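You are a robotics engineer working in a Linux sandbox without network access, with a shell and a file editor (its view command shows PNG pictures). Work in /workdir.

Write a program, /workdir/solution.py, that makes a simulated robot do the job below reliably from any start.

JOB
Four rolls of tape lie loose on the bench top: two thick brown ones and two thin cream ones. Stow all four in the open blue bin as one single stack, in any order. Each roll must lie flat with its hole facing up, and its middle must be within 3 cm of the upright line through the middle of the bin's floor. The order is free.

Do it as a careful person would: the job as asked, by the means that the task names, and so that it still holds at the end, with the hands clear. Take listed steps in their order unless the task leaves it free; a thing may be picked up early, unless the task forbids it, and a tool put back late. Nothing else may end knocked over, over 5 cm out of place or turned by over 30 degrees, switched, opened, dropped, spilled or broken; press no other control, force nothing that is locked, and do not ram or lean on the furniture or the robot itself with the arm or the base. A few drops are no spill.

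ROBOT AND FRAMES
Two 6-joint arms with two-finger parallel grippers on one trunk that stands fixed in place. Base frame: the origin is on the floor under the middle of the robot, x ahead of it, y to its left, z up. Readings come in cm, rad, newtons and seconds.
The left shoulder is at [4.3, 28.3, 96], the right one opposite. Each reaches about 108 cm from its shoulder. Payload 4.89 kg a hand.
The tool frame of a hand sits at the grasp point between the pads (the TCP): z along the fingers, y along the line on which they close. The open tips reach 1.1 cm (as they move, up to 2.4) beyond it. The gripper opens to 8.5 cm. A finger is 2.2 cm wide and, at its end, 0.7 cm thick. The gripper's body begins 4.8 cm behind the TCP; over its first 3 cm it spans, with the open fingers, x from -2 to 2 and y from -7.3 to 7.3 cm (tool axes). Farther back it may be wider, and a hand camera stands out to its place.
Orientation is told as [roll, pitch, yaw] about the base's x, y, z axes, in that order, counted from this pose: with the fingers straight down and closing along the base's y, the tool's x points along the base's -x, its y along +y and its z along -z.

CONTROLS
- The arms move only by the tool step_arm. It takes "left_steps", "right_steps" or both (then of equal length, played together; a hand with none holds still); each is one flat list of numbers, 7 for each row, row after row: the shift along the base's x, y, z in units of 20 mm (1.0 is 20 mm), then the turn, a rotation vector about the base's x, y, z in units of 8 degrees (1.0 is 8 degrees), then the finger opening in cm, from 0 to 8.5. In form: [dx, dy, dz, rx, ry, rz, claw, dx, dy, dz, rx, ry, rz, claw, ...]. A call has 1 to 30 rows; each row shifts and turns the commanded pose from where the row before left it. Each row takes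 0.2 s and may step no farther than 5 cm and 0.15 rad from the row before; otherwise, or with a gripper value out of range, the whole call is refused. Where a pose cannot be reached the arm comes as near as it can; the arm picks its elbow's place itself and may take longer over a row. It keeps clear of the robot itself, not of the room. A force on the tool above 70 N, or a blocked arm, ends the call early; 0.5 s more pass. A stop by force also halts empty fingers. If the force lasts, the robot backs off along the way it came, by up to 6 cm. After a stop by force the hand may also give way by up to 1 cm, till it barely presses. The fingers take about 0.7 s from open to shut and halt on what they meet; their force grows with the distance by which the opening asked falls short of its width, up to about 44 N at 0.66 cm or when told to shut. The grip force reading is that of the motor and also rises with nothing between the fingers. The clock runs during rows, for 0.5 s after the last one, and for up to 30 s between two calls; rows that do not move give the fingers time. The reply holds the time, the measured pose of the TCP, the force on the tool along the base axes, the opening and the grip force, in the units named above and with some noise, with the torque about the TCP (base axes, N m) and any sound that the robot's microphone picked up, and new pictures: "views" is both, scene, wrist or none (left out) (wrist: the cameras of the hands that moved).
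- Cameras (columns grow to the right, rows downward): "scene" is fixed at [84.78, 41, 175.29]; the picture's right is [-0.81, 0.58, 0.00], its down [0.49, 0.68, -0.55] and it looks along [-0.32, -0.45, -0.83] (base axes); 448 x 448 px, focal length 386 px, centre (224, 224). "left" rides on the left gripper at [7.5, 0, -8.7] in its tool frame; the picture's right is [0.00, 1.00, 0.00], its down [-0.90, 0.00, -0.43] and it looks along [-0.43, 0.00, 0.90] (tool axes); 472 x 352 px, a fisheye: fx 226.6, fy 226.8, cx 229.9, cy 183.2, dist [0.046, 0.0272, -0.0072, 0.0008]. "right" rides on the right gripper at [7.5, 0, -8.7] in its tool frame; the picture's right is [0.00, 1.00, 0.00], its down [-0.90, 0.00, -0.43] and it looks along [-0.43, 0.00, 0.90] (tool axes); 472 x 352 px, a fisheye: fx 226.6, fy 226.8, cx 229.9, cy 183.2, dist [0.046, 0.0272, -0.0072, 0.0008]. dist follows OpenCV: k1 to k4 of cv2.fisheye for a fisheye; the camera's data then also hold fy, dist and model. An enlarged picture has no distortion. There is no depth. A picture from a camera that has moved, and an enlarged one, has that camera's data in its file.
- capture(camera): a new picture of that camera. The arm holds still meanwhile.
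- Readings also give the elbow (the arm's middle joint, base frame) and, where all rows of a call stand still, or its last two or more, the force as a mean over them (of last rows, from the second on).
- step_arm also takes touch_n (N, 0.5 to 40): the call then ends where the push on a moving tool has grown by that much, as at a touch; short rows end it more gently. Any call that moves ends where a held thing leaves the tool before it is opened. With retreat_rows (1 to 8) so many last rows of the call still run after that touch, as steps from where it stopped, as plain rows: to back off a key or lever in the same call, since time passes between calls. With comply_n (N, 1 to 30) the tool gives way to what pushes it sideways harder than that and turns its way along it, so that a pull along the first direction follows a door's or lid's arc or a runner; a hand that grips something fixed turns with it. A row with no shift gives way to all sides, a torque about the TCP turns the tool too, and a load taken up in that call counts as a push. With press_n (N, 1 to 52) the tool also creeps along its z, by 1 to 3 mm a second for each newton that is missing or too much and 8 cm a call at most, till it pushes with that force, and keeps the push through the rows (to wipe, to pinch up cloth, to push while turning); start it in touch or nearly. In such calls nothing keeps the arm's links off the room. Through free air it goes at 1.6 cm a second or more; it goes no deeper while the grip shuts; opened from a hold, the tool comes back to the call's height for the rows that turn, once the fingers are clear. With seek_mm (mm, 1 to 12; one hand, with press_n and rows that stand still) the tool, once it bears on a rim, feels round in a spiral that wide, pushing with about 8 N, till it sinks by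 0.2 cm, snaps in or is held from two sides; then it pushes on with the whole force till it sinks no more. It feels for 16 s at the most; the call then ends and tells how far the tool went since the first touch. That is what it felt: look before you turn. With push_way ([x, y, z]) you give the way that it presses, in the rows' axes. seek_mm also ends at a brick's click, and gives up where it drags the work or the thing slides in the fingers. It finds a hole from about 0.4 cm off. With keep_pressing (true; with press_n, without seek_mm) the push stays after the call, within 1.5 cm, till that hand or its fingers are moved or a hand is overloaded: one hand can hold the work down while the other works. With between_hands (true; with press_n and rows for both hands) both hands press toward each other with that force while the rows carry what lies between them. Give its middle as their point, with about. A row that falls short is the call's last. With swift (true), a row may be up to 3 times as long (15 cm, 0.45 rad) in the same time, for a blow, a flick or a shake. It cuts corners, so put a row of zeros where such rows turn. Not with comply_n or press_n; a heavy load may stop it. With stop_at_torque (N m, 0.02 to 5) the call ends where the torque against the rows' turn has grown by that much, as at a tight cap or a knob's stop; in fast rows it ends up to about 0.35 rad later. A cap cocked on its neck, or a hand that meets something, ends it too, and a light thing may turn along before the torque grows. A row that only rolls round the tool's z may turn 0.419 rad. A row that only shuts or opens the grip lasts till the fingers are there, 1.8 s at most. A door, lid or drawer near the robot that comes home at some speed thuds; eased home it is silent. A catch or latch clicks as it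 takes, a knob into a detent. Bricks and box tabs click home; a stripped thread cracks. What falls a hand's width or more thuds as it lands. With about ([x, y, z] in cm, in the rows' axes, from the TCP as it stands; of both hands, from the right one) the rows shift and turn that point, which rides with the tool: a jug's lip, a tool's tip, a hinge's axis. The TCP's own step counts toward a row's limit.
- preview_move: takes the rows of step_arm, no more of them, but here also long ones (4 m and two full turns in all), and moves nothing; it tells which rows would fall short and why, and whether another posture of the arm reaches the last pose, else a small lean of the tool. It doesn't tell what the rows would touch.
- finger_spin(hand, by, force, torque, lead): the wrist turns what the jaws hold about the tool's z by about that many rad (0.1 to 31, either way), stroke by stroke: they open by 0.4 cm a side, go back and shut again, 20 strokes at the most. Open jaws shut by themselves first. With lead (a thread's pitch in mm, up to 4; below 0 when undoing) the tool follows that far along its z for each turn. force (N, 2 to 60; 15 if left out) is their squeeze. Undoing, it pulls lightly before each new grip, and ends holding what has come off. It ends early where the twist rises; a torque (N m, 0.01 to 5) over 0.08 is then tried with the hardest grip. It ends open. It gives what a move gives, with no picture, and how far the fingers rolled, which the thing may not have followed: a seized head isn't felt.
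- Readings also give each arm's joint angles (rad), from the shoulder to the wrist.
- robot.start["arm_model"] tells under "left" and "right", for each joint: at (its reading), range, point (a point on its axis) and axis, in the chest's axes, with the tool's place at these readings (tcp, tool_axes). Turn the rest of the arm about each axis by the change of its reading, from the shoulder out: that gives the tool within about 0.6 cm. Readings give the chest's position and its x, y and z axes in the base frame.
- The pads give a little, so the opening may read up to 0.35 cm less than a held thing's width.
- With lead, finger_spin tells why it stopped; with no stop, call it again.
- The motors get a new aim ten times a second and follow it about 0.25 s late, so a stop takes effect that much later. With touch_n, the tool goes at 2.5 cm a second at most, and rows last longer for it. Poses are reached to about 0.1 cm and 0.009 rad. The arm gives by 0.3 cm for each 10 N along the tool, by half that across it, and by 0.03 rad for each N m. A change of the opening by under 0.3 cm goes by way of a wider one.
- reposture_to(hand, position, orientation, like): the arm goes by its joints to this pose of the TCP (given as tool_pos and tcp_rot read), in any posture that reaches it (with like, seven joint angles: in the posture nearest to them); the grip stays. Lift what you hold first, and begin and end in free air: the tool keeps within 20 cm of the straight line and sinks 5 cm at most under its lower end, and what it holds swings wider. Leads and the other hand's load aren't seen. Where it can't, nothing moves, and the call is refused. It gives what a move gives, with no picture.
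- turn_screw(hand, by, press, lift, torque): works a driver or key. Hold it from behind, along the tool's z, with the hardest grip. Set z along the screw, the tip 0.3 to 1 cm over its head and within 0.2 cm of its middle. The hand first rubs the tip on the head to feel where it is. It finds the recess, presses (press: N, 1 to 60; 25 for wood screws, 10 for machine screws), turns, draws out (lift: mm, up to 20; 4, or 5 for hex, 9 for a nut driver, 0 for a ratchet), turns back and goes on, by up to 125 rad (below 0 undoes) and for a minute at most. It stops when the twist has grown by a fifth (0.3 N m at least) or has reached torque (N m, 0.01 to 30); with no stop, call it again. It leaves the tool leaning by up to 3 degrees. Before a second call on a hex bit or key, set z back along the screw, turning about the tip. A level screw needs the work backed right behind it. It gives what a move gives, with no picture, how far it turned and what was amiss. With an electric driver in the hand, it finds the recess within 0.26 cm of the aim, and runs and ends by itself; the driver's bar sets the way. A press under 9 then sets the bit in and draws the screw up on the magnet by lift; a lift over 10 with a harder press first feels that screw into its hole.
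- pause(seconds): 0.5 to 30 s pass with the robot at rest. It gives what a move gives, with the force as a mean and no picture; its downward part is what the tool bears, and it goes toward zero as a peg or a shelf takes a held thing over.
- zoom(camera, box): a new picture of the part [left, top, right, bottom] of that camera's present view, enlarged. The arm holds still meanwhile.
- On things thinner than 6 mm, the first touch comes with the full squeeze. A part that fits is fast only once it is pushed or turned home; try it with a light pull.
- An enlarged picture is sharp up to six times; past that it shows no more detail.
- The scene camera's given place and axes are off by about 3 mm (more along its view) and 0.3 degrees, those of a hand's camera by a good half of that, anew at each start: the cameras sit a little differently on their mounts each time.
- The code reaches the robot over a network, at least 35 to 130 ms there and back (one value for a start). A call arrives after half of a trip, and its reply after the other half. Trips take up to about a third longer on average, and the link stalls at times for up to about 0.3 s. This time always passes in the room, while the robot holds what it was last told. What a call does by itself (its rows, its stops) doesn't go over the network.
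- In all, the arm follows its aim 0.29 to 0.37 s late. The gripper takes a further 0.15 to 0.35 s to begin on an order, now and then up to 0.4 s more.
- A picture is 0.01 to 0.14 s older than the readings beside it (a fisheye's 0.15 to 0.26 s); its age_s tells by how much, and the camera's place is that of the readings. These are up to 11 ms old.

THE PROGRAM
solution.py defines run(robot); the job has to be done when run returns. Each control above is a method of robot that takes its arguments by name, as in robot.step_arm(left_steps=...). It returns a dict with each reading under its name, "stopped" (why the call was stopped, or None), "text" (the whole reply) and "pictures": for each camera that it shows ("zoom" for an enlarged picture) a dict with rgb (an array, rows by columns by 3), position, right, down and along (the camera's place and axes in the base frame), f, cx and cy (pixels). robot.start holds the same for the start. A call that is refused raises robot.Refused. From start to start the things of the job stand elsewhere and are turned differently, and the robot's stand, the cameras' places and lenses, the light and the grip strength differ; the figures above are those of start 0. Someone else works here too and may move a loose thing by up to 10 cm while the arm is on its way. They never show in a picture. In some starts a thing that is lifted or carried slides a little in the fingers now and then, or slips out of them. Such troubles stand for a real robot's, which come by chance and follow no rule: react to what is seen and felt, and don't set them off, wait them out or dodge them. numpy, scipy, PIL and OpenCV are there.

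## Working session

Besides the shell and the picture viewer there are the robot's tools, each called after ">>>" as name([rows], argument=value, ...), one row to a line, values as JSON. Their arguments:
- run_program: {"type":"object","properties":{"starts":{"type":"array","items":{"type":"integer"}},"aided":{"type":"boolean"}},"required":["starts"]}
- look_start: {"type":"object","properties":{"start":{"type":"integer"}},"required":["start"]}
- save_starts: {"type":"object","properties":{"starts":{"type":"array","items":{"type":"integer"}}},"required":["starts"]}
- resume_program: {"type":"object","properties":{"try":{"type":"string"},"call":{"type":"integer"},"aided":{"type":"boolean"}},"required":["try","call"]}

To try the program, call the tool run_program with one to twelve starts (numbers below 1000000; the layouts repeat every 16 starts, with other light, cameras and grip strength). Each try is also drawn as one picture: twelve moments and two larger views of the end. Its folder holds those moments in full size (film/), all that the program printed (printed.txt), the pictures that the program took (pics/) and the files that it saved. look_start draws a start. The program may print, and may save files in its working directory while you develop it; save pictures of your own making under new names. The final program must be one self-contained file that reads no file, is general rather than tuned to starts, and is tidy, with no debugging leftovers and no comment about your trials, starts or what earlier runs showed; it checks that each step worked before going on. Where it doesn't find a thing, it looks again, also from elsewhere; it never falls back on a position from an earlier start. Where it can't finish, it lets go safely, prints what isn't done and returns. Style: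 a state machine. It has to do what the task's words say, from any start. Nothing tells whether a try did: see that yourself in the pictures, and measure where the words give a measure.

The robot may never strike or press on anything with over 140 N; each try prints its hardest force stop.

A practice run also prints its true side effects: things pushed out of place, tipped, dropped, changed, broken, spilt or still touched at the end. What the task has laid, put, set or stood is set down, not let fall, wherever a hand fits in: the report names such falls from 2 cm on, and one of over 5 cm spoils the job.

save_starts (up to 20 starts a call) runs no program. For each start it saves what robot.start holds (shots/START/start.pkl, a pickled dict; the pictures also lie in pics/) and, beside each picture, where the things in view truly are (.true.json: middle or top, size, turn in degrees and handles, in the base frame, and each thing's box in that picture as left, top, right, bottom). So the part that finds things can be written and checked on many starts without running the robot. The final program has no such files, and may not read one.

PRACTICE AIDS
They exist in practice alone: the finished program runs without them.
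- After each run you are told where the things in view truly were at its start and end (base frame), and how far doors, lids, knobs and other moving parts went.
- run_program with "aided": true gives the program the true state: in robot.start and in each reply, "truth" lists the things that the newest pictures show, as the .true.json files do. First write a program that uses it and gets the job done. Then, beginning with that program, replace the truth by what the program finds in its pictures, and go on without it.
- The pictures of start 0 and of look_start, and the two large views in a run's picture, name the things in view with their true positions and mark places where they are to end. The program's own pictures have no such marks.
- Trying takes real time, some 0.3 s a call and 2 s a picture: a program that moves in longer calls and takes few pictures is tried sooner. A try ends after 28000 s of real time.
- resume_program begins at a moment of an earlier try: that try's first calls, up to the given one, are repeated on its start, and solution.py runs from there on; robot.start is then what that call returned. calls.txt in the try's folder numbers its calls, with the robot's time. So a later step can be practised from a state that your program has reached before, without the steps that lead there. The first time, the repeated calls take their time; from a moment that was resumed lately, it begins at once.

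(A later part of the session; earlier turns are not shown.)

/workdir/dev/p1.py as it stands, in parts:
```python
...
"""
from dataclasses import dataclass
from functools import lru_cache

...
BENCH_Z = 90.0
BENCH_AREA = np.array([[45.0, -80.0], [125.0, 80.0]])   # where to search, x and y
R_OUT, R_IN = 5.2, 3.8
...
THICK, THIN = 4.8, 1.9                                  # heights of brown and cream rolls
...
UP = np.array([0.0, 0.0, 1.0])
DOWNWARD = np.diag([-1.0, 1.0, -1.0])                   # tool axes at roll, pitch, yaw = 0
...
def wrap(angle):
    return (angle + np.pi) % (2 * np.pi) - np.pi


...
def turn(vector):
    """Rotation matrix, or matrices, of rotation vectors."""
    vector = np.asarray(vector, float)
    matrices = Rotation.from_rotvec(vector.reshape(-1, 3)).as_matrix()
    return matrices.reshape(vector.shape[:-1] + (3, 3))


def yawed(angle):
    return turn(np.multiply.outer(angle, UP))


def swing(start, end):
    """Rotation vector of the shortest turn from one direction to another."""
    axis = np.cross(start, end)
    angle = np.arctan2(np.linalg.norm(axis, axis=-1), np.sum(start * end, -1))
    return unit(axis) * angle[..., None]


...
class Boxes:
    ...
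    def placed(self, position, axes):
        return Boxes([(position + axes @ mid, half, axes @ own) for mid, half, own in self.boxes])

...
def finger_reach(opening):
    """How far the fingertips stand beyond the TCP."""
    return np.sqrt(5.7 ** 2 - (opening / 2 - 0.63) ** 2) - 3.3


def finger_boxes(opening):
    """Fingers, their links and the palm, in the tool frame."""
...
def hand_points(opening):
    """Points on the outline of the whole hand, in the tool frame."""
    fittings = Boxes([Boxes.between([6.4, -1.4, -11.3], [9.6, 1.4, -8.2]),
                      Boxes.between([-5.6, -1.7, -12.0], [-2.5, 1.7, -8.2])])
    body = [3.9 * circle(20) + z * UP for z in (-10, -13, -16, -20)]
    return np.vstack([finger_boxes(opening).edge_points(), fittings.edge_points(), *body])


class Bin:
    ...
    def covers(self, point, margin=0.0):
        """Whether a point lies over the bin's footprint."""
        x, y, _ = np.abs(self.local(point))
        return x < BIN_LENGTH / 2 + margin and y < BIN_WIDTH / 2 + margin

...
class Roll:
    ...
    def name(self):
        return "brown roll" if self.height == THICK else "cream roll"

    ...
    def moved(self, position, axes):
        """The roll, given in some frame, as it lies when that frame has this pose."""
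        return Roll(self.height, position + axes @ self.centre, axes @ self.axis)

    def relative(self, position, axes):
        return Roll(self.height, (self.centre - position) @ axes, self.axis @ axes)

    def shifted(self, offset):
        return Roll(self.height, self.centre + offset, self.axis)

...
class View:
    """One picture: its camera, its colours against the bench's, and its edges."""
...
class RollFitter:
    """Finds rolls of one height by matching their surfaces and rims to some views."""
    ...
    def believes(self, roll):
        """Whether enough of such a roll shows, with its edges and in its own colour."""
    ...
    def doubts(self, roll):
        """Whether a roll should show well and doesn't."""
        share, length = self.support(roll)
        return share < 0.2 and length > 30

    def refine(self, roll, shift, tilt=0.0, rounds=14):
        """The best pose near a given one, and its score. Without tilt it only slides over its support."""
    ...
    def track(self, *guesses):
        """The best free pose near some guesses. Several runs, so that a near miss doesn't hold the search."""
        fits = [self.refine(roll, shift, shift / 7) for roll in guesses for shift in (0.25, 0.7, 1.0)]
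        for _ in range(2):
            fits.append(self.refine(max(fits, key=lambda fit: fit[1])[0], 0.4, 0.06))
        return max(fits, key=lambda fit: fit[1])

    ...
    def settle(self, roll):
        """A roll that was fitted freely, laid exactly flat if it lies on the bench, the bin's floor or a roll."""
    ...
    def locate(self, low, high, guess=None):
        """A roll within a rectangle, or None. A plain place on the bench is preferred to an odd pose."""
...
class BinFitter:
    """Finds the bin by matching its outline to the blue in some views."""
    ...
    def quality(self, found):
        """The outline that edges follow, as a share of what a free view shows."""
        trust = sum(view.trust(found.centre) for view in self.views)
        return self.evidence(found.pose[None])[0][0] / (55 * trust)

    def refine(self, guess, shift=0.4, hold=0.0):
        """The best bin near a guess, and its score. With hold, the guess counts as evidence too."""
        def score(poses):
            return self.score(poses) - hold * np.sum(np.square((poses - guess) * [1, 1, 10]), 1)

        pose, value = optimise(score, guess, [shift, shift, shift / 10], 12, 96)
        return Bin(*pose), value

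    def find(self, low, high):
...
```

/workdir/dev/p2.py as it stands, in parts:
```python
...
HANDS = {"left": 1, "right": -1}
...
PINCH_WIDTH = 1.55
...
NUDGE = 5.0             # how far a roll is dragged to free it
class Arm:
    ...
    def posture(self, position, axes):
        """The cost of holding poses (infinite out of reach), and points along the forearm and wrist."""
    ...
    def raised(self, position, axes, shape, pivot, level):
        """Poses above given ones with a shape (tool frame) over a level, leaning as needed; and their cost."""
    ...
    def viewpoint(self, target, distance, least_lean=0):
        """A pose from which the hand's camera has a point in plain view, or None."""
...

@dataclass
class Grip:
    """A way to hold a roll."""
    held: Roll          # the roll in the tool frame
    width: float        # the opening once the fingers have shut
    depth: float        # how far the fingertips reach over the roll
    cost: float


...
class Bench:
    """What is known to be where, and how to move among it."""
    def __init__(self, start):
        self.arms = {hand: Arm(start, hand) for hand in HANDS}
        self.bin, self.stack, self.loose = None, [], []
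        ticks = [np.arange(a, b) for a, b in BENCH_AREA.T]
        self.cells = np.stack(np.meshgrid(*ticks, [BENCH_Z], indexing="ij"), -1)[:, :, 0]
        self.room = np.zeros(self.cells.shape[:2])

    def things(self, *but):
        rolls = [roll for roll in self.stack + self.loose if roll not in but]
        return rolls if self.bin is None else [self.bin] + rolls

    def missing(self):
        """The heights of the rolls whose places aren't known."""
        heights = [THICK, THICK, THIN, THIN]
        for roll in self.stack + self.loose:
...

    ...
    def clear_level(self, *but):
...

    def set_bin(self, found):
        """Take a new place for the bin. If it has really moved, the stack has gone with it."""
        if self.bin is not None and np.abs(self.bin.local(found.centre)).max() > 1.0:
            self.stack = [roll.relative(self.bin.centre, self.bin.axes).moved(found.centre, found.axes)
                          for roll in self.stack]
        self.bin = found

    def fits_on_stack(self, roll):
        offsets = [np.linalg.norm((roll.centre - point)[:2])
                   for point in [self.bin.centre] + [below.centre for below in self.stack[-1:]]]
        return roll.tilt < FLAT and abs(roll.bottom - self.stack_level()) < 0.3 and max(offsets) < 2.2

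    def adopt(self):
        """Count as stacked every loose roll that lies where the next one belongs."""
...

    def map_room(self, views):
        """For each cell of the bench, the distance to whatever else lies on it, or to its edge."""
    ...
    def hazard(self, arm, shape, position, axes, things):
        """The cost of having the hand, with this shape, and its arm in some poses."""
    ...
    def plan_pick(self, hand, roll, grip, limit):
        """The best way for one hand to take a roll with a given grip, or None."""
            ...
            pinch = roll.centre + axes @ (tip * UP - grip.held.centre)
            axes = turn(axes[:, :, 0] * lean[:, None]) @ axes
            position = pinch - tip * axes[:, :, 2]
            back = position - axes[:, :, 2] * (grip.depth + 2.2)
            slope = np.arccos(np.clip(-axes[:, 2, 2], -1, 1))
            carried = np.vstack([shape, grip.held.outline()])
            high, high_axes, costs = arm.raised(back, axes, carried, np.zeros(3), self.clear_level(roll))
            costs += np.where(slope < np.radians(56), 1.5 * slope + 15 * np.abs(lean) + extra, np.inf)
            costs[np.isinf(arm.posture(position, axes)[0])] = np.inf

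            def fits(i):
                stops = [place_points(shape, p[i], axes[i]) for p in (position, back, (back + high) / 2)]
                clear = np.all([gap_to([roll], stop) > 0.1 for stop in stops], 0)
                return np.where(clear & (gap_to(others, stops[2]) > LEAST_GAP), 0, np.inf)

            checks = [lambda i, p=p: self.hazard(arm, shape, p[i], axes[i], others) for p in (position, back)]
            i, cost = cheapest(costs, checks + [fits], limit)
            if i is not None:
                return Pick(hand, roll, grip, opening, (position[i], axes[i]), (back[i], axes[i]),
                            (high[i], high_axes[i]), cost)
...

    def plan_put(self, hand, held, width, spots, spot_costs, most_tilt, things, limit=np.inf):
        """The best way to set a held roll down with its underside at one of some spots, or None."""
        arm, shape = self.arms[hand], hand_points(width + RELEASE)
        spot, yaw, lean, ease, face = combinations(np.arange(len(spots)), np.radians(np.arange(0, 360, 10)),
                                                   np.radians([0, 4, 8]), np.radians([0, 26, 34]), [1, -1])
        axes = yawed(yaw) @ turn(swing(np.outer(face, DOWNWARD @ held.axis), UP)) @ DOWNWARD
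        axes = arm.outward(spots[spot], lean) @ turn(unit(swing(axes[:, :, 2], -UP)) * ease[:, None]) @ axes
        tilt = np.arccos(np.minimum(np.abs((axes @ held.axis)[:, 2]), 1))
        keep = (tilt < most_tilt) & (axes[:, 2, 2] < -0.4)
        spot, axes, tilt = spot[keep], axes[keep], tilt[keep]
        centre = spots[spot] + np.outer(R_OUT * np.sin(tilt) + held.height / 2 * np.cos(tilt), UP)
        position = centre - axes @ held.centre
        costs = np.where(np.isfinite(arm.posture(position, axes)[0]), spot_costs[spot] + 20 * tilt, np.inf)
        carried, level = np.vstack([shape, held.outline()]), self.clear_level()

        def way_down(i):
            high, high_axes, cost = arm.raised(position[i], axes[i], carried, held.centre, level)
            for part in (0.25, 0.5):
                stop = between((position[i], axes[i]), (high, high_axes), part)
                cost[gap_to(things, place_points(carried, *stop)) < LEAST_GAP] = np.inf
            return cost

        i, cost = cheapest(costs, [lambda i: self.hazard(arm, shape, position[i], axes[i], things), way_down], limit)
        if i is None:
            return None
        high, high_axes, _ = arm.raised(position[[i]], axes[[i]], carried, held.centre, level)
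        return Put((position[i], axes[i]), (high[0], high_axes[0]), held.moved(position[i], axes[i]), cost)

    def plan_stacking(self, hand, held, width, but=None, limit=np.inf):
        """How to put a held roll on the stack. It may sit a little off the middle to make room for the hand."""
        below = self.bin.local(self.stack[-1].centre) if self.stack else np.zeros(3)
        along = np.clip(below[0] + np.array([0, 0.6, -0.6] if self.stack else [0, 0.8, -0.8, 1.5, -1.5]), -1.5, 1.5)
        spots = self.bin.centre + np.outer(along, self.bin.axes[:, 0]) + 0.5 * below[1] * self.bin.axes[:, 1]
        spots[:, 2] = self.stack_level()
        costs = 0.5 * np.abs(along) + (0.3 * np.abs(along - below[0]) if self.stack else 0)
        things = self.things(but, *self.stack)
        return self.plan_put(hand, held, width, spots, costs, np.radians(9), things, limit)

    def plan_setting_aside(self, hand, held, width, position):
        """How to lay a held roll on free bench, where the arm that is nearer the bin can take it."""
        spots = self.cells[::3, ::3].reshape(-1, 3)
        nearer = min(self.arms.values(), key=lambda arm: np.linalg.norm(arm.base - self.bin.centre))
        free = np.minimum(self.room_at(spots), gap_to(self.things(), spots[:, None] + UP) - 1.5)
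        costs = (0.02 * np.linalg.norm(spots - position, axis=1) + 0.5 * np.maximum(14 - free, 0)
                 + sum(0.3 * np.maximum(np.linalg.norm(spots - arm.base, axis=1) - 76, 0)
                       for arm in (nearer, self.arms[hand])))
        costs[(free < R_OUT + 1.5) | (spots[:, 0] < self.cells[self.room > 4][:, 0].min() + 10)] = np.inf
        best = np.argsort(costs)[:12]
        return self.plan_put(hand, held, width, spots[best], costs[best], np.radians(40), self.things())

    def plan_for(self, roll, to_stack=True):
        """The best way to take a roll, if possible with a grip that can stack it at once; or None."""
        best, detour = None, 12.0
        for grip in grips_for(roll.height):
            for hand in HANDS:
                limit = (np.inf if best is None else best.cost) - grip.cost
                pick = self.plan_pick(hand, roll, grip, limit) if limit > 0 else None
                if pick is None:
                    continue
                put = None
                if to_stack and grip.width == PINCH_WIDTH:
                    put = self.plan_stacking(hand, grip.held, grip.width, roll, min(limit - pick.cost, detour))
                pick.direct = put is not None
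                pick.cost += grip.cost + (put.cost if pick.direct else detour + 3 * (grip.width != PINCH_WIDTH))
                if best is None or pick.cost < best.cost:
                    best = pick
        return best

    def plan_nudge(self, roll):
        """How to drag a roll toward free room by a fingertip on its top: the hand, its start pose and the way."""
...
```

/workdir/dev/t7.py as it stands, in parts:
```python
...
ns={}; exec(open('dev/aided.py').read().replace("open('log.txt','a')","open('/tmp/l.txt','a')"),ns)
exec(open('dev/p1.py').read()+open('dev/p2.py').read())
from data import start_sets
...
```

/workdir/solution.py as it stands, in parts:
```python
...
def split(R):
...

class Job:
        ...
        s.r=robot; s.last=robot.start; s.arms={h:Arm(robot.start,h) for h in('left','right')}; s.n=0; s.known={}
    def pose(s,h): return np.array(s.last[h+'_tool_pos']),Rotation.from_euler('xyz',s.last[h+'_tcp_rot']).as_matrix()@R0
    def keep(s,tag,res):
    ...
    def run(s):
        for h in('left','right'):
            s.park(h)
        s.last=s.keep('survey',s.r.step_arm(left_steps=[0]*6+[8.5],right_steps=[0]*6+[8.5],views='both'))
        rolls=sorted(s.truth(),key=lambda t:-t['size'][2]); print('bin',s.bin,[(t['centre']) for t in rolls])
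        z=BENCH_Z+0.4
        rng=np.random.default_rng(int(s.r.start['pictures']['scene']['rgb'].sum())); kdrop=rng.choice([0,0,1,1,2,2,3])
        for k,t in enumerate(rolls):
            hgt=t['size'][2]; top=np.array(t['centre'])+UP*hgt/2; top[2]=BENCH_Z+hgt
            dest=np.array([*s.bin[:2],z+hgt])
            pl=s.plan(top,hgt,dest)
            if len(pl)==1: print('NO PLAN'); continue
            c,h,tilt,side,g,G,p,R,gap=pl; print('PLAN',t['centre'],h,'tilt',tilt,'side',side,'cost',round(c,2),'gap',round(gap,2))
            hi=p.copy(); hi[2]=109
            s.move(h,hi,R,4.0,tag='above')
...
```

```bash
cd /workdir; python3 - <<'EOF'
s=open('dev/p2.py').read()

s=s.replace('''@dataclass
class Put:
    """How to set a held roll down: the hand goes from high to the pose, where the roll touches."""
    pose: tuple
    high: tuple
    roll: Roll
    cost: float
''','''@dataclass
class Put:
    """How to set a held roll down: the hand goes from high to the pose, where the roll touches."""
    pose: tuple
    high: tuple
    roll: Roll
    cost: float = 0.0
''')

s=s.replace('''        self.room = np.zeros(self.cells.shape[:2])
''','''        self.room = np.zeros(self.cells.shape[:2])
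        self.failed_grasps = []
''')

s=s.replace('''    def fits_on_stack(self, roll):''','''    def in_bin(self, roll):
        return self.bin.covers(roll.centre, 1.5)

    def buried(self, roll):
        """Whether another loose roll lies on this one."""
        return any(other.centre[2] > roll.centre[2] + 0.5
                   and np.linalg.norm((other.centre - roll.centre)[:2]) < 2 * R_OUT - 1.5 for other in self.loose)

    def next_rolls(self):
        """The rolls to choose from: those astray in the bin, else brown ones, which the hand can set deepest."""
        free = [roll for roll in self.loose if not self.buried(roll)]
        return ([roll for roll in free if self.in_bin(roll)] or [roll for roll in free if roll.height == THICK]
                or free)

    def fits_on_stack(self, roll):''')

s=s.replace('''            costs[np.isinf(arm.posture(position, axes)[0])] = np.inf
''','''            costs[np.isinf(arm.posture(position, axes)[0])] = np.inf
            for failed in self.failed_grasps:
                costs += 3 * (np.linalg.norm(position - failed, axis=1) < 2.5)
''')

s=s.replace('''    def plan_put(self, hand, held, width, spots, spot_costs, most_tilt, things, limit=np.inf):
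        """The best way to set a held roll down with its underside at one of some spots, or None."""
        arm, shape = self.arms[hand], hand_points(width + RELEASE)
''','''    def follow(self, pick, roll):
        """The same pick for a roll that lies a little elsewhere, or None if it doesn't suit there."""
        change = swing(pick.roll.axis, roll.axis * np.copysign(1, roll.axis @ pick.roll.axis))
        if np.linalg.norm(roll.centre - pick.roll.centre) > 1.2 or np.linalg.norm(change) > np.radians(8):
            return None
        pose, near = [(roll.centre + turn(change) @ (position - pick.roll.centre), turn(change) @ axes)
                      for position, axes in (pick.pose, pick.near)]
        cost = self.hazard(self.arms[pick.hand], hand_points(pick.opening), pose[0][None], pose[1][None],
                           self.things(roll))
        return replace(pick, roll=roll, pose=pose, near=near) if np.isfinite(cost[0]) else None

    def plan_put(self, pick, held, start, spots, spot_costs, most_tilt, things, limit=np.inf):
        """The best way from a start pose to set a held roll down with its underside at one of some spots, or None."""
        arm, shape = self.arms[pick.hand], hand_points(pick.grip.width + RELEASE)
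''')
s=s.replace('''        costs = np.where(np.isfinite(arm.posture(position, axes)[0]), spot_costs[spot] + 20 * tilt, np.inf)
''','''        swivel = Rotation.from_matrix(axes @ start[1].T).magnitude()
        costs = spot_costs[spot] + 20 * tilt + 0.2 * swivel + 0.01 * np.linalg.norm(position - start[0], axis=1)
        costs[np.isinf(arm.posture(position, axes)[0])] = np.inf
''')
s=s.replace("for part in (0.25, 0.5):","for part in (0.08, 0.25, 0.5):")
s=s.replace('''    def plan_stacking(self, hand, held, width, but=None, limit=np.inf):''','''    def plan_stacking(self, pick, held, start, limit=np.inf):''')
s=s.replace('''        things = self.things(but, *self.stack)
        return self.plan_put(hand, held, width, spots, costs, np.radians(9), things, limit)
''','''        things = self.things(pick.roll, *self.stack)
        return self.plan_put(pick, held, start, spots, costs, np.radians(9), things, limit)
''')
s=s.replace('''    def plan_setting_aside(self, hand, held, width, position):''','''    def plan_setting_aside(self, pick, held, start):''')
s=s.replace('''        costs = (0.02 * np.linalg.norm(spots - position, axis=1) + 0.5 * np.maximum(14 - free, 0)
                 + sum(0.3 * np.maximum(np.linalg.norm(spots - arm.base, axis=1) - 76, 0)
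                       for arm in (nearer, self.arms[hand])))
''','''        costs = 0.02 * np.linalg.norm(spots - start[0], axis=1) + 0.5 * np.maximum(14 - free, 0)
        for arm in (nearer, self.arms[pick.hand]):
            costs += 0.3 * np.maximum(np.linalg.norm(spots - arm.base, axis=1) - 76, 0)
''')
s=s.replace("return self.plan_put(hand, held, width, spots[best], costs[best], np.radians(40), self.things())","return self.plan_put(pick, held, start, spots[best], costs[best], np.radians(40), self.things())")
s=s.replace('''    def plan_for(self, roll, to_stack=True):
        """The best way to take a roll, if possible with a grip that can stack it at once; or None."""
        best, detour = None, 12.0
''','''    def plan_for(self, roll):
        """The best way to take a roll, or None. One that may have upset others in the bin isn't stacked at once."""
        best, detour = None, 12.0
        to_stack = not self.in_bin(roll) or not any(map(self.in_bin, self.things(roll)[1:]))
''')
s=s.replace('''                limit = (np.inf if best is None else best.cost) - grip.cost
                pick = self.plan_pick(hand, roll, grip, limit) if limit > 0 else None
''','''                limit = (np.inf if best is None else best.cost) - grip.cost - (0 if to_stack else detour)
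                pick = self.plan_pick(hand, roll, grip, limit) if limit > 0 else None
''')
s=s.replace("put = self.plan_stacking(hand, grip.held, grip.width, roll, min(limit - pick.cost, detour))","put = self.plan_stacking(pick, grip.held, pick.high, min(limit - pick.cost, detour))")
open('dev/p2.py','w').write(s)
s=open('dev/p1.py').read()
s=s.replace("from dataclasses import dataclass\n","from dataclasses import dataclass, replace\nfrom enum import Enum, auto\n")
open('dev/p1.py','w').write(s)
EOF
cat > dev/p3.py <<'EOF'


# ---------------------------------------------------------------- doing

WIDE = 8.5
PARK = np.array([48.0, 42.0, 126.0])        # for the left hand; the right one's is opposite
LOOKOUTS = [(68, 12), (68, -12), (72, 45), (72, -52), (100, 12), (100, -12), (100, 42), (100, -45)]
MOST_PICKS, MOST_STEPS = 30, 400


class Hands:
    """Moves the hands, takes pictures and keeps the newest readings."""

    def __init__(self, robot, arms):
        self.robot, self.arms, self.reading = robot, arms, robot.start
        self.opening = dict.fromkeys(HANDS, WIDE)
        self.wood = {}

    def pose(self, hand):
        turned = Rotation.from_euler("xyz", self.reading[hand + "_tcp_rot"]).as_matrix()
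        return np.array(self.reading[hand + "_tool_pos"], float), turned @ DOWNWARD

    def width(self, hand):
        return self.reading[hand + "_width"]

    def play(self, hands, steps, **options):
        """Play rows of shifts and turns (cm, rad); tell whether they ran to their end."""
        steps = steps / np.repeat([2.0, np.radians(8)], 3)
        for start in range(0, len(steps), 30):
            rows = {hand + "_steps": np.insert(steps[start:start + 30], 6, self.opening[hand], 1).ravel().tolist()
                    for hand in hands}
            self.reading = self.robot.step_arm(**rows, **options)
            if self.reading["stopped"]:
                return False
        return True

    def lean_and_yaw(self, hand, pose):
        """An orientation as a lean and a yaw, the yaw counted so that the wrist stays within its range."""
        lean, heading = swing(-UP, pose[1][:, 2]), self.arms[hand].heading(*pose)
        x, y, _ = (turn(-lean) @ pose[1] @ DOWNWARD)[:, 0]
        return np.append(lean, heading + wrap(np.arctan2(y, x) - heading))

    def move(self, hand, pose, pace=4.0, **options):
        """Go straight to a pose, by at most pace cm a row; tell whether the hand got there."""
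        start = self.pose(hand)
        shift, first, last = pose[0] - start[0], self.lean_and_yaw(hand, start), self.lean_and_yaw(hand, pose)
        swivel = np.linalg.norm((last - first)[:3]) + abs(last[3] - first[3])
        count = int(max(np.linalg.norm(shift) / pace, swivel / 0.14)) + 1
        path = np.linspace(first, last, count + 1)
        axes = turn(path[:, :3]) @ yawed(path[:, 3])
        turns = Rotation.from_matrix(axes[1:] @ axes[:-1].transpose(0, 2, 1)).as_rotvec()
        ran = self.play([hand], np.hstack([np.tile(shift / count, (count, 1)), turns]), **options)
        return ran and np.linalg.norm(self.pose(hand)[0] - pose[0]) < 0.4

    def creep(self, hand, pose):
        """Go to a pose slowly, and stop at a touch."""
        return self.move(hand, pose, 0.5, touch_n=5)

    def touch_down(self, hand, depth):
        """Go down very slowly, by depth at most; tell whether something was touched."""
        self.move(hand, above(self.pose(hand), -depth), 0.12, touch_n=3)
        return bool(self.reading["stopped"])

    def grip(self, hand, opening):
        self.opening[hand] = float(np.clip(opening, 0, WIDE))
        self.play([hand], np.zeros((3, 6)))

    def visit(self, hand, pose):
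        """Take an empty hand to a pose high over the bench."""
        self.opening[hand] = WIDE
        if np.linalg.norm(self.pose(hand)[0] - pose[0]) > 0.4:
            self.move(hand, pose)

    def park(self, hand):
        self.visit(hand, (PARK * [1, HANDS[hand], 1], DOWNWARD))

    def make_way_for(self, hand):
        for other in HANDS:
            if other != hand:
                self.park(other)

    def look(self, *hands, scene=False):
        self.play(hands, np.zeros((2, 6)), views="both" if scene else "wrist")
        views = []
        for camera, picture in self.reading["pictures"].items():
            fingers = finger_boxes(self.width(camera)).placed(*self.pose(camera)) if camera in HANDS else None
            views.append(View(picture, self.wood.get(camera), fingers))
            self.wood[camera] = views[-1].wood
        return views

    def look_at(self, target, distance):
        """Views of a point from the nearer hand that can get one."""
        for hand in sorted(HANDS, key=lambda hand: np.linalg.norm(self.arms[hand].base - target)):
            pose = self.arms[hand].viewpoint(target, distance)
            if pose is not None:
                self.make_way_for(hand)
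                self.visit(hand, pose)
                return self.look(hand)
        return []


def above(pose, height):
    return pose[0] + height * UP, pose[1]


class State(Enum):
    SURVEY = auto()         # look over the whole bench
    FIND_BIN = auto()
    FIND_ROLLS = auto()
    SEARCH = auto()         # look from another place for what is missing
    CHOOSE = auto()
    MAKE_ROOM = auto()      # for a roll that no grip fits
    APPROACH = auto()
    AIM = auto()
    GRASP = auto()
    LIFT = auto()
    CARRY = auto()
    PLACE = auto()
    RELEASE = auto()
    RECOVER = auto()        # free the hand and get it clear, to take stock anew
    FINISH = auto()


class Job:
    """The state machine. Each state is a method of its name that returns the next state."""

    def __init__(self, robot):
        self.robot, self.bench = robot, Bench(robot.start)
        self.hands = Hands(robot, self.bench.arms)
        self.views, self.lookouts = [], []
        self.surveyed = False       # whether nothing was touched since the last survey
        self.hand = "left"          # the hand at work
        self.held = None            # the roll in it, in the tool frame
        self.pick = self.put = None
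        self.to_stack = False
        self.picks = self.tries = self.nudges = 0

    def run(self):
        state = State.SURVEY
        for _ in range(MOST_STEPS):
            if state is State.FINISH:
                break
            try:
                state = getattr(self, state.name.lower())()
            except self.robot.Refused as refusal:
                print(f"A call was refused: {refusal}")
                state = State.FINISH if state is State.RECOVER else State.RECOVER
        self.finish()

    @property
    def pose(self):
        return self.hands.pose(self.hand)

    # Taking stock.

    def survey(self):
        for hand, side in HANDS.items():
            self.hands.visit(hand, self.bench.arms[hand].viewpoint(np.array([80, 27 * side, BENCH_Z]), 47, 15))
        self.views, self.lookouts = self.hands.look(*HANDS, scene=True), list(LOOKOUTS)
        self.bench.loose, self.surveyed = [], True
        return State.FIND_BIN

    def find_bin(self):
        bench = self.bench
        fitter = BinFitter(self.views)
        found = fitter.find(*BENCH_AREA)
        if fitter.quality(found) < 0.25:
            bench.bin_seen = False
            return State.SEARCH
        for along in (-8, 0, 8):
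            self.views += self.hands.look_at(found.centre + found.axes @ [along, 0, 5], 34)
        bench.set_bin(BinFitter(self.views).refine(found.pose)[0])
        return State.FIND_ROLLS

    def find_rolls(self):
        bench = self.bench
        for _ in range(4):
            for height in bench.missing():
                roll = RollFitter(height, self.views, bench.things()).locate(*BENCH_AREA)
                if roll is not None:
                    bench.loose.append(roll)
            if self.top_is_there():
                break
        bench.adopt()
        bench.map_room(self.views)
        return State.SEARCH if bench.missing() else State.CHOOSE

    def top_is_there(self):
        """Check the top of the stack. It is counted as loose if it has shifted, and as missing if it has gone."""
        bench = self.bench
        if not bench.stack:
            return True
        top = bench.stack.pop()
        fitter = RollFitter(top.height, self.views, bench.things())
        roll = fitter.settle(fitter.track(top)[0])
        if fitter.doubts(roll):
            return False
        bench.loose.append(roll if fitter.believes(roll) else top)
        bench.adopt()
        return True

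    def search(self):
        if not self.lookouts:
            return State.CHOOSE if self.bench.bin_seen else State.FINISH
        self.views += self.hands.look_at(np.array([*self.lookouts.pop(0), BENCH_Z]), 42)
        return State.FIND_ROLLS if self.bench.bin_seen else State.FIND_BIN

    def choose(self):
        bench = self.bench
        self.picks += 1
        if not bench.loose or self.picks > MOST_PICKS:
            return State.FINISH if self.surveyed else State.SURVEY
        picks = [pick for pick in map(bench.plan_for, bench.next_rolls()) if pick is not None]
        if not picks:
            return State.MAKE_ROOM if self.surveyed else State.SURVEY
        self.pick = min(picks, key=lambda pick: pick.cost)
        return State.APPROACH

    def make_room(self):
        """Take the top off the stack if that is what hems the roll in; otherwise drag the roll."""
        bench = self.bench
        roll = max(bench.next_rolls(), key=lambda roll: roll.top)
        nudge = bench.plan_nudge(roll)
        if bench.in_bin(roll) and bench.stack and (nudge is None or self.nudges % 2):
            self.nudges += 1
            bench.loose.append(bench.stack.pop())
            self.pick = bench.plan_for(bench.loose[-1])
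            if self.pick is not None:
                return State.APPROACH
            bench.stack.append(bench.loose.pop())
        if nudge is None:
            return State.SURVEY
        self.hand, pose, way = nudge
        self.nudges, self.surveyed = self.nudges + 1, False
        self.hands.make_way_for(self.hand)
        self.hands.opening[self.hand] = 0.0
        self.hands.move(self.hand, above(pose, bench.clear_level() - roll.top))
        if self.hands.creep(self.hand, above(pose, 1.0)) and self.hands.touch_down(self.hand, 2.5):
            self.hands.play([self.hand], np.tile([*(way * NUDGE / 15), 0, 0, 0], (15, 1)), press_n=4)
        return State.RECOVER

    # Taking a roll.

    def approach(self):
        self.hand, self.tries, self.surveyed = self.pick.hand, 0, False
        self.hands.make_way_for(self.hand)
        self.hands.opening[self.hand] = self.pick.opening
        self.hands.move(self.hand, self.pick.high)
        if self.hands.creep(self.hand, self.pick.near):
            return State.AIM
        self.bench.failed_grasps.append(self.pick.pose[0])
        return State.RECOVER

    def relocate(self, roll):
        """Look for a loose roll around its last known place, and note where it is now. None if it isn't seen."""
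        fitter = RollFitter(roll.height, self.hands.look(self.hand), self.bench.things(roll))
        found = fitter.locate(roll.centre[:2] - 13, roll.centre[:2] + 13, roll)
        if found is not None:
            self.bench.loose[self.bench.loose.index(roll)] = found
        return found

    def aim(self):
        """Correct the pick by a close look, until a look finds the roll where the hand is aiming."""
        expected = self.pick.roll
        roll = self.relocate(expected)
        pick = None if roll is None else self.bench.follow(self.pick, roll)
        self.tries += 1
        if pick is None or self.tries > 4:
            print(f"The {expected.name} isn't where it was; looking again.")
            return self.withdraw(roll or expected)
        self.pick = pick
        if not self.hands.creep(self.hand, pick.near):
            return self.withdraw(roll)
        return State.GRASP if np.linalg.norm(roll.centre - expected.centre) < 0.45 else State.AIM

    def withdraw(self, roll):
        """Give up a pick, and look for its roll from higher up."""
        if self.hands.opening[self.hand] == 0:
            self.hands.grip(self.hand, self.pick.opening)
        self.hands.creep(self.hand, self.pick.near)
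        self.hands.move(self.hand, self.pick.high)
        seen = self.relocate(roll) is not None
        return State.CHOOSE if seen and not self.bench.in_bin(roll) else State.SURVEY

    def holding(self):
        width = self.pick.grip.width
        return width - 0.6 < self.hands.width(self.hand) < width + 0.6

    def grasp(self):
        pick = self.pick
        if self.hands.creep(self.hand, pick.pose):
            self.hands.grip(self.hand, 0)
            self.held = pick.roll.relative(*self.pose)
            if self.holding() and self.check_held():
                self.bench.loose.remove(pick.roll)
                return State.LIFT
        print(f"The fingers didn't get the {pick.roll.name}; trying again.")
        self.held = None
        self.bench.failed_grasps.append(pick.pose[0])
        return self.withdraw(pick.roll)

    def check_held(self, views=None):
        """See how the roll sits in the fingers, where it may have slid; tell whether it was seen there."""
        views, pose = views or self.hands.look(self.hand), self.pose
        fitter = RollFitter(self.held.height, views, self.bench.things(self.pick.roll))
        guess = self.held.moved(*pose)
        roll = fitter.track(guess, guess.shifted(-UP))[0]
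        held = roll.relative(*pose)
        if not fitter.believes(roll) or abs(held.centre[1] - self.held.centre[1]) > 1.0:
            return False
        if np.linalg.norm(held.centre - self.held.centre) > 0.5 or abs(held.axis @ self.held.axis) < np.cos(0.06):
            self.held = held
        return True

    def grip_depth(self):
        """How far the fingertips still reach over the held roll."""
        offset = self.held.centre - finger_reach(self.pick.grip.width) * UP
        along = offset @ self.held.axis
        if self.pick.grip.width != PINCH_WIDTH:
            return R_OUT - np.linalg.norm(offset - along * self.held.axis)
        return self.held.height / 2 - along * np.sign(self.held.axis[2])

    def lose(self):
        print(f"The {self.held.name} slipped out of the fingers; looking for it.")
        self.held = None
        return State.RECOVER

    def lift(self):
        pick = self.pick
        if self.bench.in_bin(pick.roll):
            free = self.hands.move(self.hand, pick.high, 0.5, touch_n=12)
        else:
            free = self.hands.move(self.hand, pick.high, 2.5)
        if self.holding():
            self.check_held()
        if not self.holding():
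            return self.lose()
        self.to_stack, self.tries = pick.direct, 0
        if free and self.grip_depth() > 0.6:
            return State.CARRY
        print(f"The {pick.roll.name} isn't safely held; putting it back.")
        return self.put_back()

    def put_back(self):
        pick = self.pick
        self.bench.failed_grasps.append(pick.pose[0])
        self.put, self.to_stack, self.tries = Put(pick.pose, pick.high, pick.roll), False, 2
        return State.PLACE

    # Setting it down.

    def plan_put(self):
        """Plan the put from the present pose: on the stack if that was meant and still works, else aside."""
        put = self.bench.plan_stacking(self.pick, self.held, self.pose) if self.to_stack else None
        self.to_stack = put is not None
        self.put = put or self.bench.plan_setting_aside(self.pick, self.held, self.pose)

    def check_bin(self, views):
        """Follow the bin if the views show that it isn't where it was."""
        bench = self.bench
        rolls = bench.things()[1:] + [self.held.moved(*self.pose)]
        fitter = BinFitter(views, rolls)
        if fitter.quality(fitter.refine(bench.bin.pose, 0.4, 5.0)[0]) < 0.3:
            fitter = BinFitter(self.hands.look(self.hand, scene=True), rolls)
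            found = fitter.find(bench.bin.centre[:2] - 20, bench.bin.centre[:2] + 20)
            if fitter.quality(found) > max(0.3, fitter.quality(bench.bin) + 0.1):
                print("The bin has been moved.")
                bench.set_bin(found)

    def carry(self):
        self.plan_put()
        for _ in range(3):
            if self.put is None:
                break
            self.hands.move(self.hand, self.put.high, 3.0)
            views = self.hands.look(self.hand)
            if not self.holding():
                return self.lose()
            self.check_held(views)
            if self.to_stack:
                self.check_bin(views)
            self.plan_put()
            if self.put is not None and np.linalg.norm(self.put.high[0] - self.pose[0]) < 2.5:
                break
        if self.put is not None:
            return State.PLACE
        self.hands.move(self.hand, self.pick.high, 3.0)
        return self.put_back()

    def place(self):
        put, hands = self.put, self.hands
        if self.pose[0][2] > put.high[0][2] - 2.5:
            hands.move(self.hand, put.high, 2.0)
        if self.holding() and hands.creep(self.hand, above(put.pose, 1.5)):
            hands.touch_down(self.hand, 3.0)
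        touched = bool(hands.reading["stopped"])
        if self.holding():
            self.check_held()
        if not self.holding():
            return self.lose()
        roll = self.held.moved(*self.pose)
        astray = np.linalg.norm((roll.centre - put.roll.centre)[:2]) > 1.6
        self.tries += 1
        if touched and (self.tries > 2 or abs(roll.bottom - put.roll.bottom) < 1.0 and not astray):
            return State.RELEASE
        if self.tries > 2:
            return State.RECOVER
        print(f"The {roll.name} didn't come to rest where it should; lifting it again.")
        hands.move(self.hand, put.high, 0.5, touch_n=12)
        self.to_stack = self.to_stack and self.tries < 2
        return State.CARRY if self.holding() else self.lose()

    def let_go(self):
        """Open, and draw the fingers off the roll."""
        position, axes = self.pose
        way = UP if self.pick.grip.width == PINCH_WIDTH else -axes[:, 2]
        self.hands.grip(self.hand, self.pick.grip.width + RELEASE)
        self.held = None
        self.hands.move(self.hand, (position + way * (self.pick.grip.depth + 1.5), axes), 1.0)

    def release(self):
        roll = self.held.moved(*self.pose)
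        self.let_go()
        if not self.to_stack:
            return State.RECOVER
        self.hands.move(self.hand, self.put.high, 2.5)
        self.bench.loose.append(roll)
        found = self.relocate(roll)
        self.bench.adopt()
        return State.CHOOSE if found in self.bench.stack else State.SURVEY

    def recover(self):
        if self.held is not None:
            self.hands.creep(self.hand, above(self.pose, BENCH_Z - 1 - self.held.moved(*self.pose).bottom))
            self.let_go()
        position, axes = self.pose
        if position[2] < self.bench.clear_level() + 3:
            if self.hands.opening[self.hand] == 0 and self.hands.width(self.hand) > 0.3:
                self.hands.grip(self.hand, self.hands.width(self.hand) + RELEASE)
            high, high_axes, _ = self.bench.arms[self.hand].raised(
                position[None], axes[None], hand_points(WIDE), np.zeros(3), self.bench.clear_level())
            self.hands.move(self.hand, (high[0], high_axes[0]), 1.0)
        return State.SURVEY

    def finish(self):
        try:
            self.recover()
            for hand in HANDS:
                self.hands.park(hand)
        except self.robot.Refused as refusal:
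            print(f"The hands could not be parked: {refusal}")
        left = 4 - len(self.bench.stack)
        if left == 0:
            print("Done: the four rolls are stacked in the bin.")
        elif not self.bench.bin_seen:
            print("Not done: the bin wasn't found.")
        else:
            print(f"Not done: {left} of the rolls not stacked, {len(self.bench.missing())} of them not found.")


def run(robot):
    Job(robot).run()
EOF
python3 - <<'EOF'
s=open('/workdir/dev/p2.py').read()
s=s.replace("        self.bin, self.stack, self.loose = None, [], []\n","        self.bin, self.bin_seen, self.stack, self.loose = None, False, [], []\n")
s=s.replace("        self.bin = found\n","        self.bin, self.bin_seen = found, True\n")
open('/workdir/dev/p2.py','w').write(s)
EOF
cat > dev/wrap.py <<'EOF'


# ================================================================ DEV WRAPPER (not part of the final program)
import builtins, pickle, time, traceback
LOG = open('log.txt', 'a')
def log(*a): builtins.print(*a, file=LOG, flush=True)
def print(*a): log('  >>', *a); builtins.print(*a)
def fmt(r): return 'None' if r is None else f"{r.height}@{np.round(r.centre,1).tolist()}/{np.degrees(r.tilt):.0f}"
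CTX = dict(state='', n=0, truth=[], job=None)
def terr(r):
    T = [t for t in CTX['truth'] if 'tape' in t['name'] and abs(t['size'][2]-r.height) < .1]
    if not T: return ''
    t = min(T, key=lambda t: np.linalg.norm(np.array(t['centre'])-r.centre))
    return f"(err {np.round(r.centre-t['centre'],1).tolist()} true tilt {t['tilt']})"
class Spy:
    def __init__(s, robot): s.r = robot; s.start = robot.start; s.Refused = robot.Refused
    def step_arm(s, **kw):
        kw = HOOK(s, kw) or kw
        res = s.r.step_arm(**kw); CTX['n'] += 1
        h = 'left' if 'left_steps' in kw else 'right'
        if res.get('pictures'):
            CTX['truth'] = res.get('truth', []); pickle.dump(res, open(f"{CTX['n']:03d}_{CTX['state']}.pkl", 'wb'))
        opt = {k: v for k, v in kw.items() if 'steps' not in k}
        short = [l for l in res['text'].split('\n') if any(w in l for w in ('short', 'sound', 'heard', 'thud', 'reach'))]
        if res['stopped'] or short or VERBOSE:
            log(f"     #{CTX['n']} {h[0]} t{res['time']} n{len(kw[h+'_steps'])//7}", opt, res[h+'_tool_pos'], 'w', res[h+'_width'], 'F', res[h+'_wrist_force'], (res['stopped'] or '')[:60], [l[:150] for l in short] or '')
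        return res
VERBOSE = False
def HOOK(spy, kw): return None
def spy_on(name):
    f = getattr(Job, name)
    def g(self):
        CTX['state'] = name; t0 = time.process_time(); out = f(self); b = self.bench; x = ''
        if name == 'find_bin' and b.bin is not None:
            T = [t for t in CTX['truth'] if t['name'] in ('parts bin', 'blue bin')]
            x = f"bin {np.round(b.bin.pose[:2],1).tolist()} {np.degrees(wrap(b.bin.pose[2])):.0f}" + (f" true {T[0].get('centre', T[0].get('top'))[:2]} {np.degrees(wrap(np.radians(T[0]['yaw']-90))):.0f}" if T else '')
        if name in ('find_rolls', 'release'): x = 'stack ' + ' '.join(map(fmt, b.stack)) + (terr(b.stack[-1]) if b.stack else '') + ' loose ' + ' '.join(map(fmt, b.loose))
        if name in ('choose', 'make_room') and out is State.APPROACH:
            p = self.pick; x = f"{p.hand} {fmt(p.roll)} w{p.grip.width} d{p.grip.depth} slope {np.degrees(np.arccos(min(1,-p.pose[1][2,2]))):.0f} cost {p.cost:.1f} direct {p.direct}"
        if name == 'aim': x = fmt(self.pick.roll) + terr(self.pick.roll)
        if name in ('grasp', 'lift', 'carry', 'place') and self.held is not None:
            r = self.held.moved(*self.pose); x = f"{fmt(r)}{terr(r)} depth {self.grip_depth():.1f} w {self.hands.width(self.hand)}"
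            if name == 'carry' and self.put: x += f" put {fmt(self.put.roll)} cost {self.put.cost:.1f} stack {self.to_stack}"
        log(f"#{CTX['n']} t{self.hands.reading['time']:.0f} {name} -> {out and out.name} [{time.process_time()-t0:.1f}s] {x}")
        return out
    setattr(Job, name, g)
for st in State: spy_on(st.name.lower())
def run(robot):
    try:
        CTX['job'] = Job(Spy(robot)); CTX['job'].run()
    except Exception:
        log(traceback.format_exc()); raise
EOF
cat > dev/build.sh <<'EOF'
#!/bin/bash
cd /workdir; cat dev/p1.py dev/p2.py dev/p3.py "$@" > solution.py; python3 -m py_compile solution.py && wc -l solution.py
EOF
chmod +x dev/build.sh; dev/build.sh dev/wrap.py
```

```text
1529 solution.py
```

>>> run_program(starts=[0,2], aided=true)

```text
start 0: the program ran to its end; ended at 303 s after 123 calls; force stops 0; side effects: none; picture: runs/006_start0/film.png
truly, at the start (base frame, cm): packing tape roll middle [59.4, 22.8, 92.4], turned -97.0 degrees; blue bin top [71.3, -4.1, 90.4], turned 128.0 degrees; packing tape roll middle [60.4, -31.9, 92.4], turned 73.0 degrees; clear tape roll middle [78.5, -30.4, 91.0], turned -95.0 degrees; clear tape roll middle [73.1, 21.7, 91.0], turned 6.0 degrees; kitchen scale tare button middle [66.2, 44.5, 91.9], slid to -0.0 (shut 0.0, open 0.2); parts bin middle [71.3, -4.1, 96.2], turned 128.0 degrees; kitchen scale middle [74.8, 50.0, 90.9], turned -90.0 degrees
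truly, at the end (base frame, cm): packing tape roll middle [71.4, -3.8, 97.6], turned -79.0 degrees; packing tape roll middle [71.3, -3.8, 92.8], turned 42.0 degrees; clear tape roll middle [71.7, -4.0, 102.9], turned -107.0 degrees; clear tape roll middle [71.4, -4.0, 101.0], turned -14.0 degrees; kitchen scale tare button middle [66.2, 44.5, 91.9], slid to -0.0 (shut 0.0, open 0.2); marker pen middle [67.8, -55.0, 90.9], turned -20.0 degrees; kitchen scale middle [74.8, 50.0, 90.9], turned -90.0 degrees
truly, parts that move: kitchen scale tare button slides from 0 (shut) to 2 (open) mm: -0 at the start, -0 to -0 on the way, -0 at the end; stapler arm turns from 0 (shut) to 9 (open) degrees: -0 at the start, -0 to -0 on the way, -0 at the end
The cream roll slipped out of the fingers; looking for it.
Done: the four rolls are stacked in the bin.

start 2: the program ran to its end; ended at 302 s after 121 calls; force stops 0; side effects: none; picture: runs/006_start2/film.png
truly, at the start (base frame, cm): packing tape roll middle [66.5, 33.1, 92.4], turned 174.0 degrees; blue bin top [70.1, -4.9, 90.4], turned 162.0 degrees; packing tape roll middle [75.5, -35.3, 92.4], turned -84.0 degrees; clear tape roll middle [102.9, -27.8, 91.0], turned -144.0 degrees; clear tape roll middle [66.5, 16.2, 91.0], turned 15.0 degrees; parts bin middle [70.1, -4.9, 96.2], turned 162.0 degrees; marker pen middle [67.8, -50.0, 90.9], turned -20.0 degrees; kitchen scale tare button middle [66.2, 49.5, 91.9], slid to -0.0 (shut 0.0, open 0.2); right dispatch bench drawer middle [74.6, -22.9, 77.8], slid to 0.0 (shut 0.0, open 41.5)
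truly, at the end (base frame, cm): packing tape roll middle [69.8, -4.8, 97.6], turned 142.0 degrees; packing tape roll middle [69.9, -4.6, 92.8], turned -82.0 degrees; clear tape roll middle [70.0, -4.8, 102.9], turned -119.0 degrees; clear tape roll middle [69.9, -4.8, 101.0], turned -8.0 degrees; kitchen scale tare button middle [66.2, 49.5, 91.9], slid to -0.0 (shut 0.0, open 0.2); marker pen middle [67.8, -50.0, 90.9], turned -20.0 degrees
truly, parts that move: kitchen scale tare button slides from 0 (shut) to 2 (open) mm: -0 at the start, -0 to -0 on the way, -0 at the end; right dispatch bench drawer slides from 0 (shut) to 415 (open) mm: 0 at the start, 0 to 0 on the way, 0 at the end; stapler arm turns from 0 (shut) to 9 (open) degrees: -0 at the start, -0 to -0 on the way, -0 at the end
The brown roll slipped out of the fingers; looking for it.
Done: the four rolls are stacked in the bin.
```

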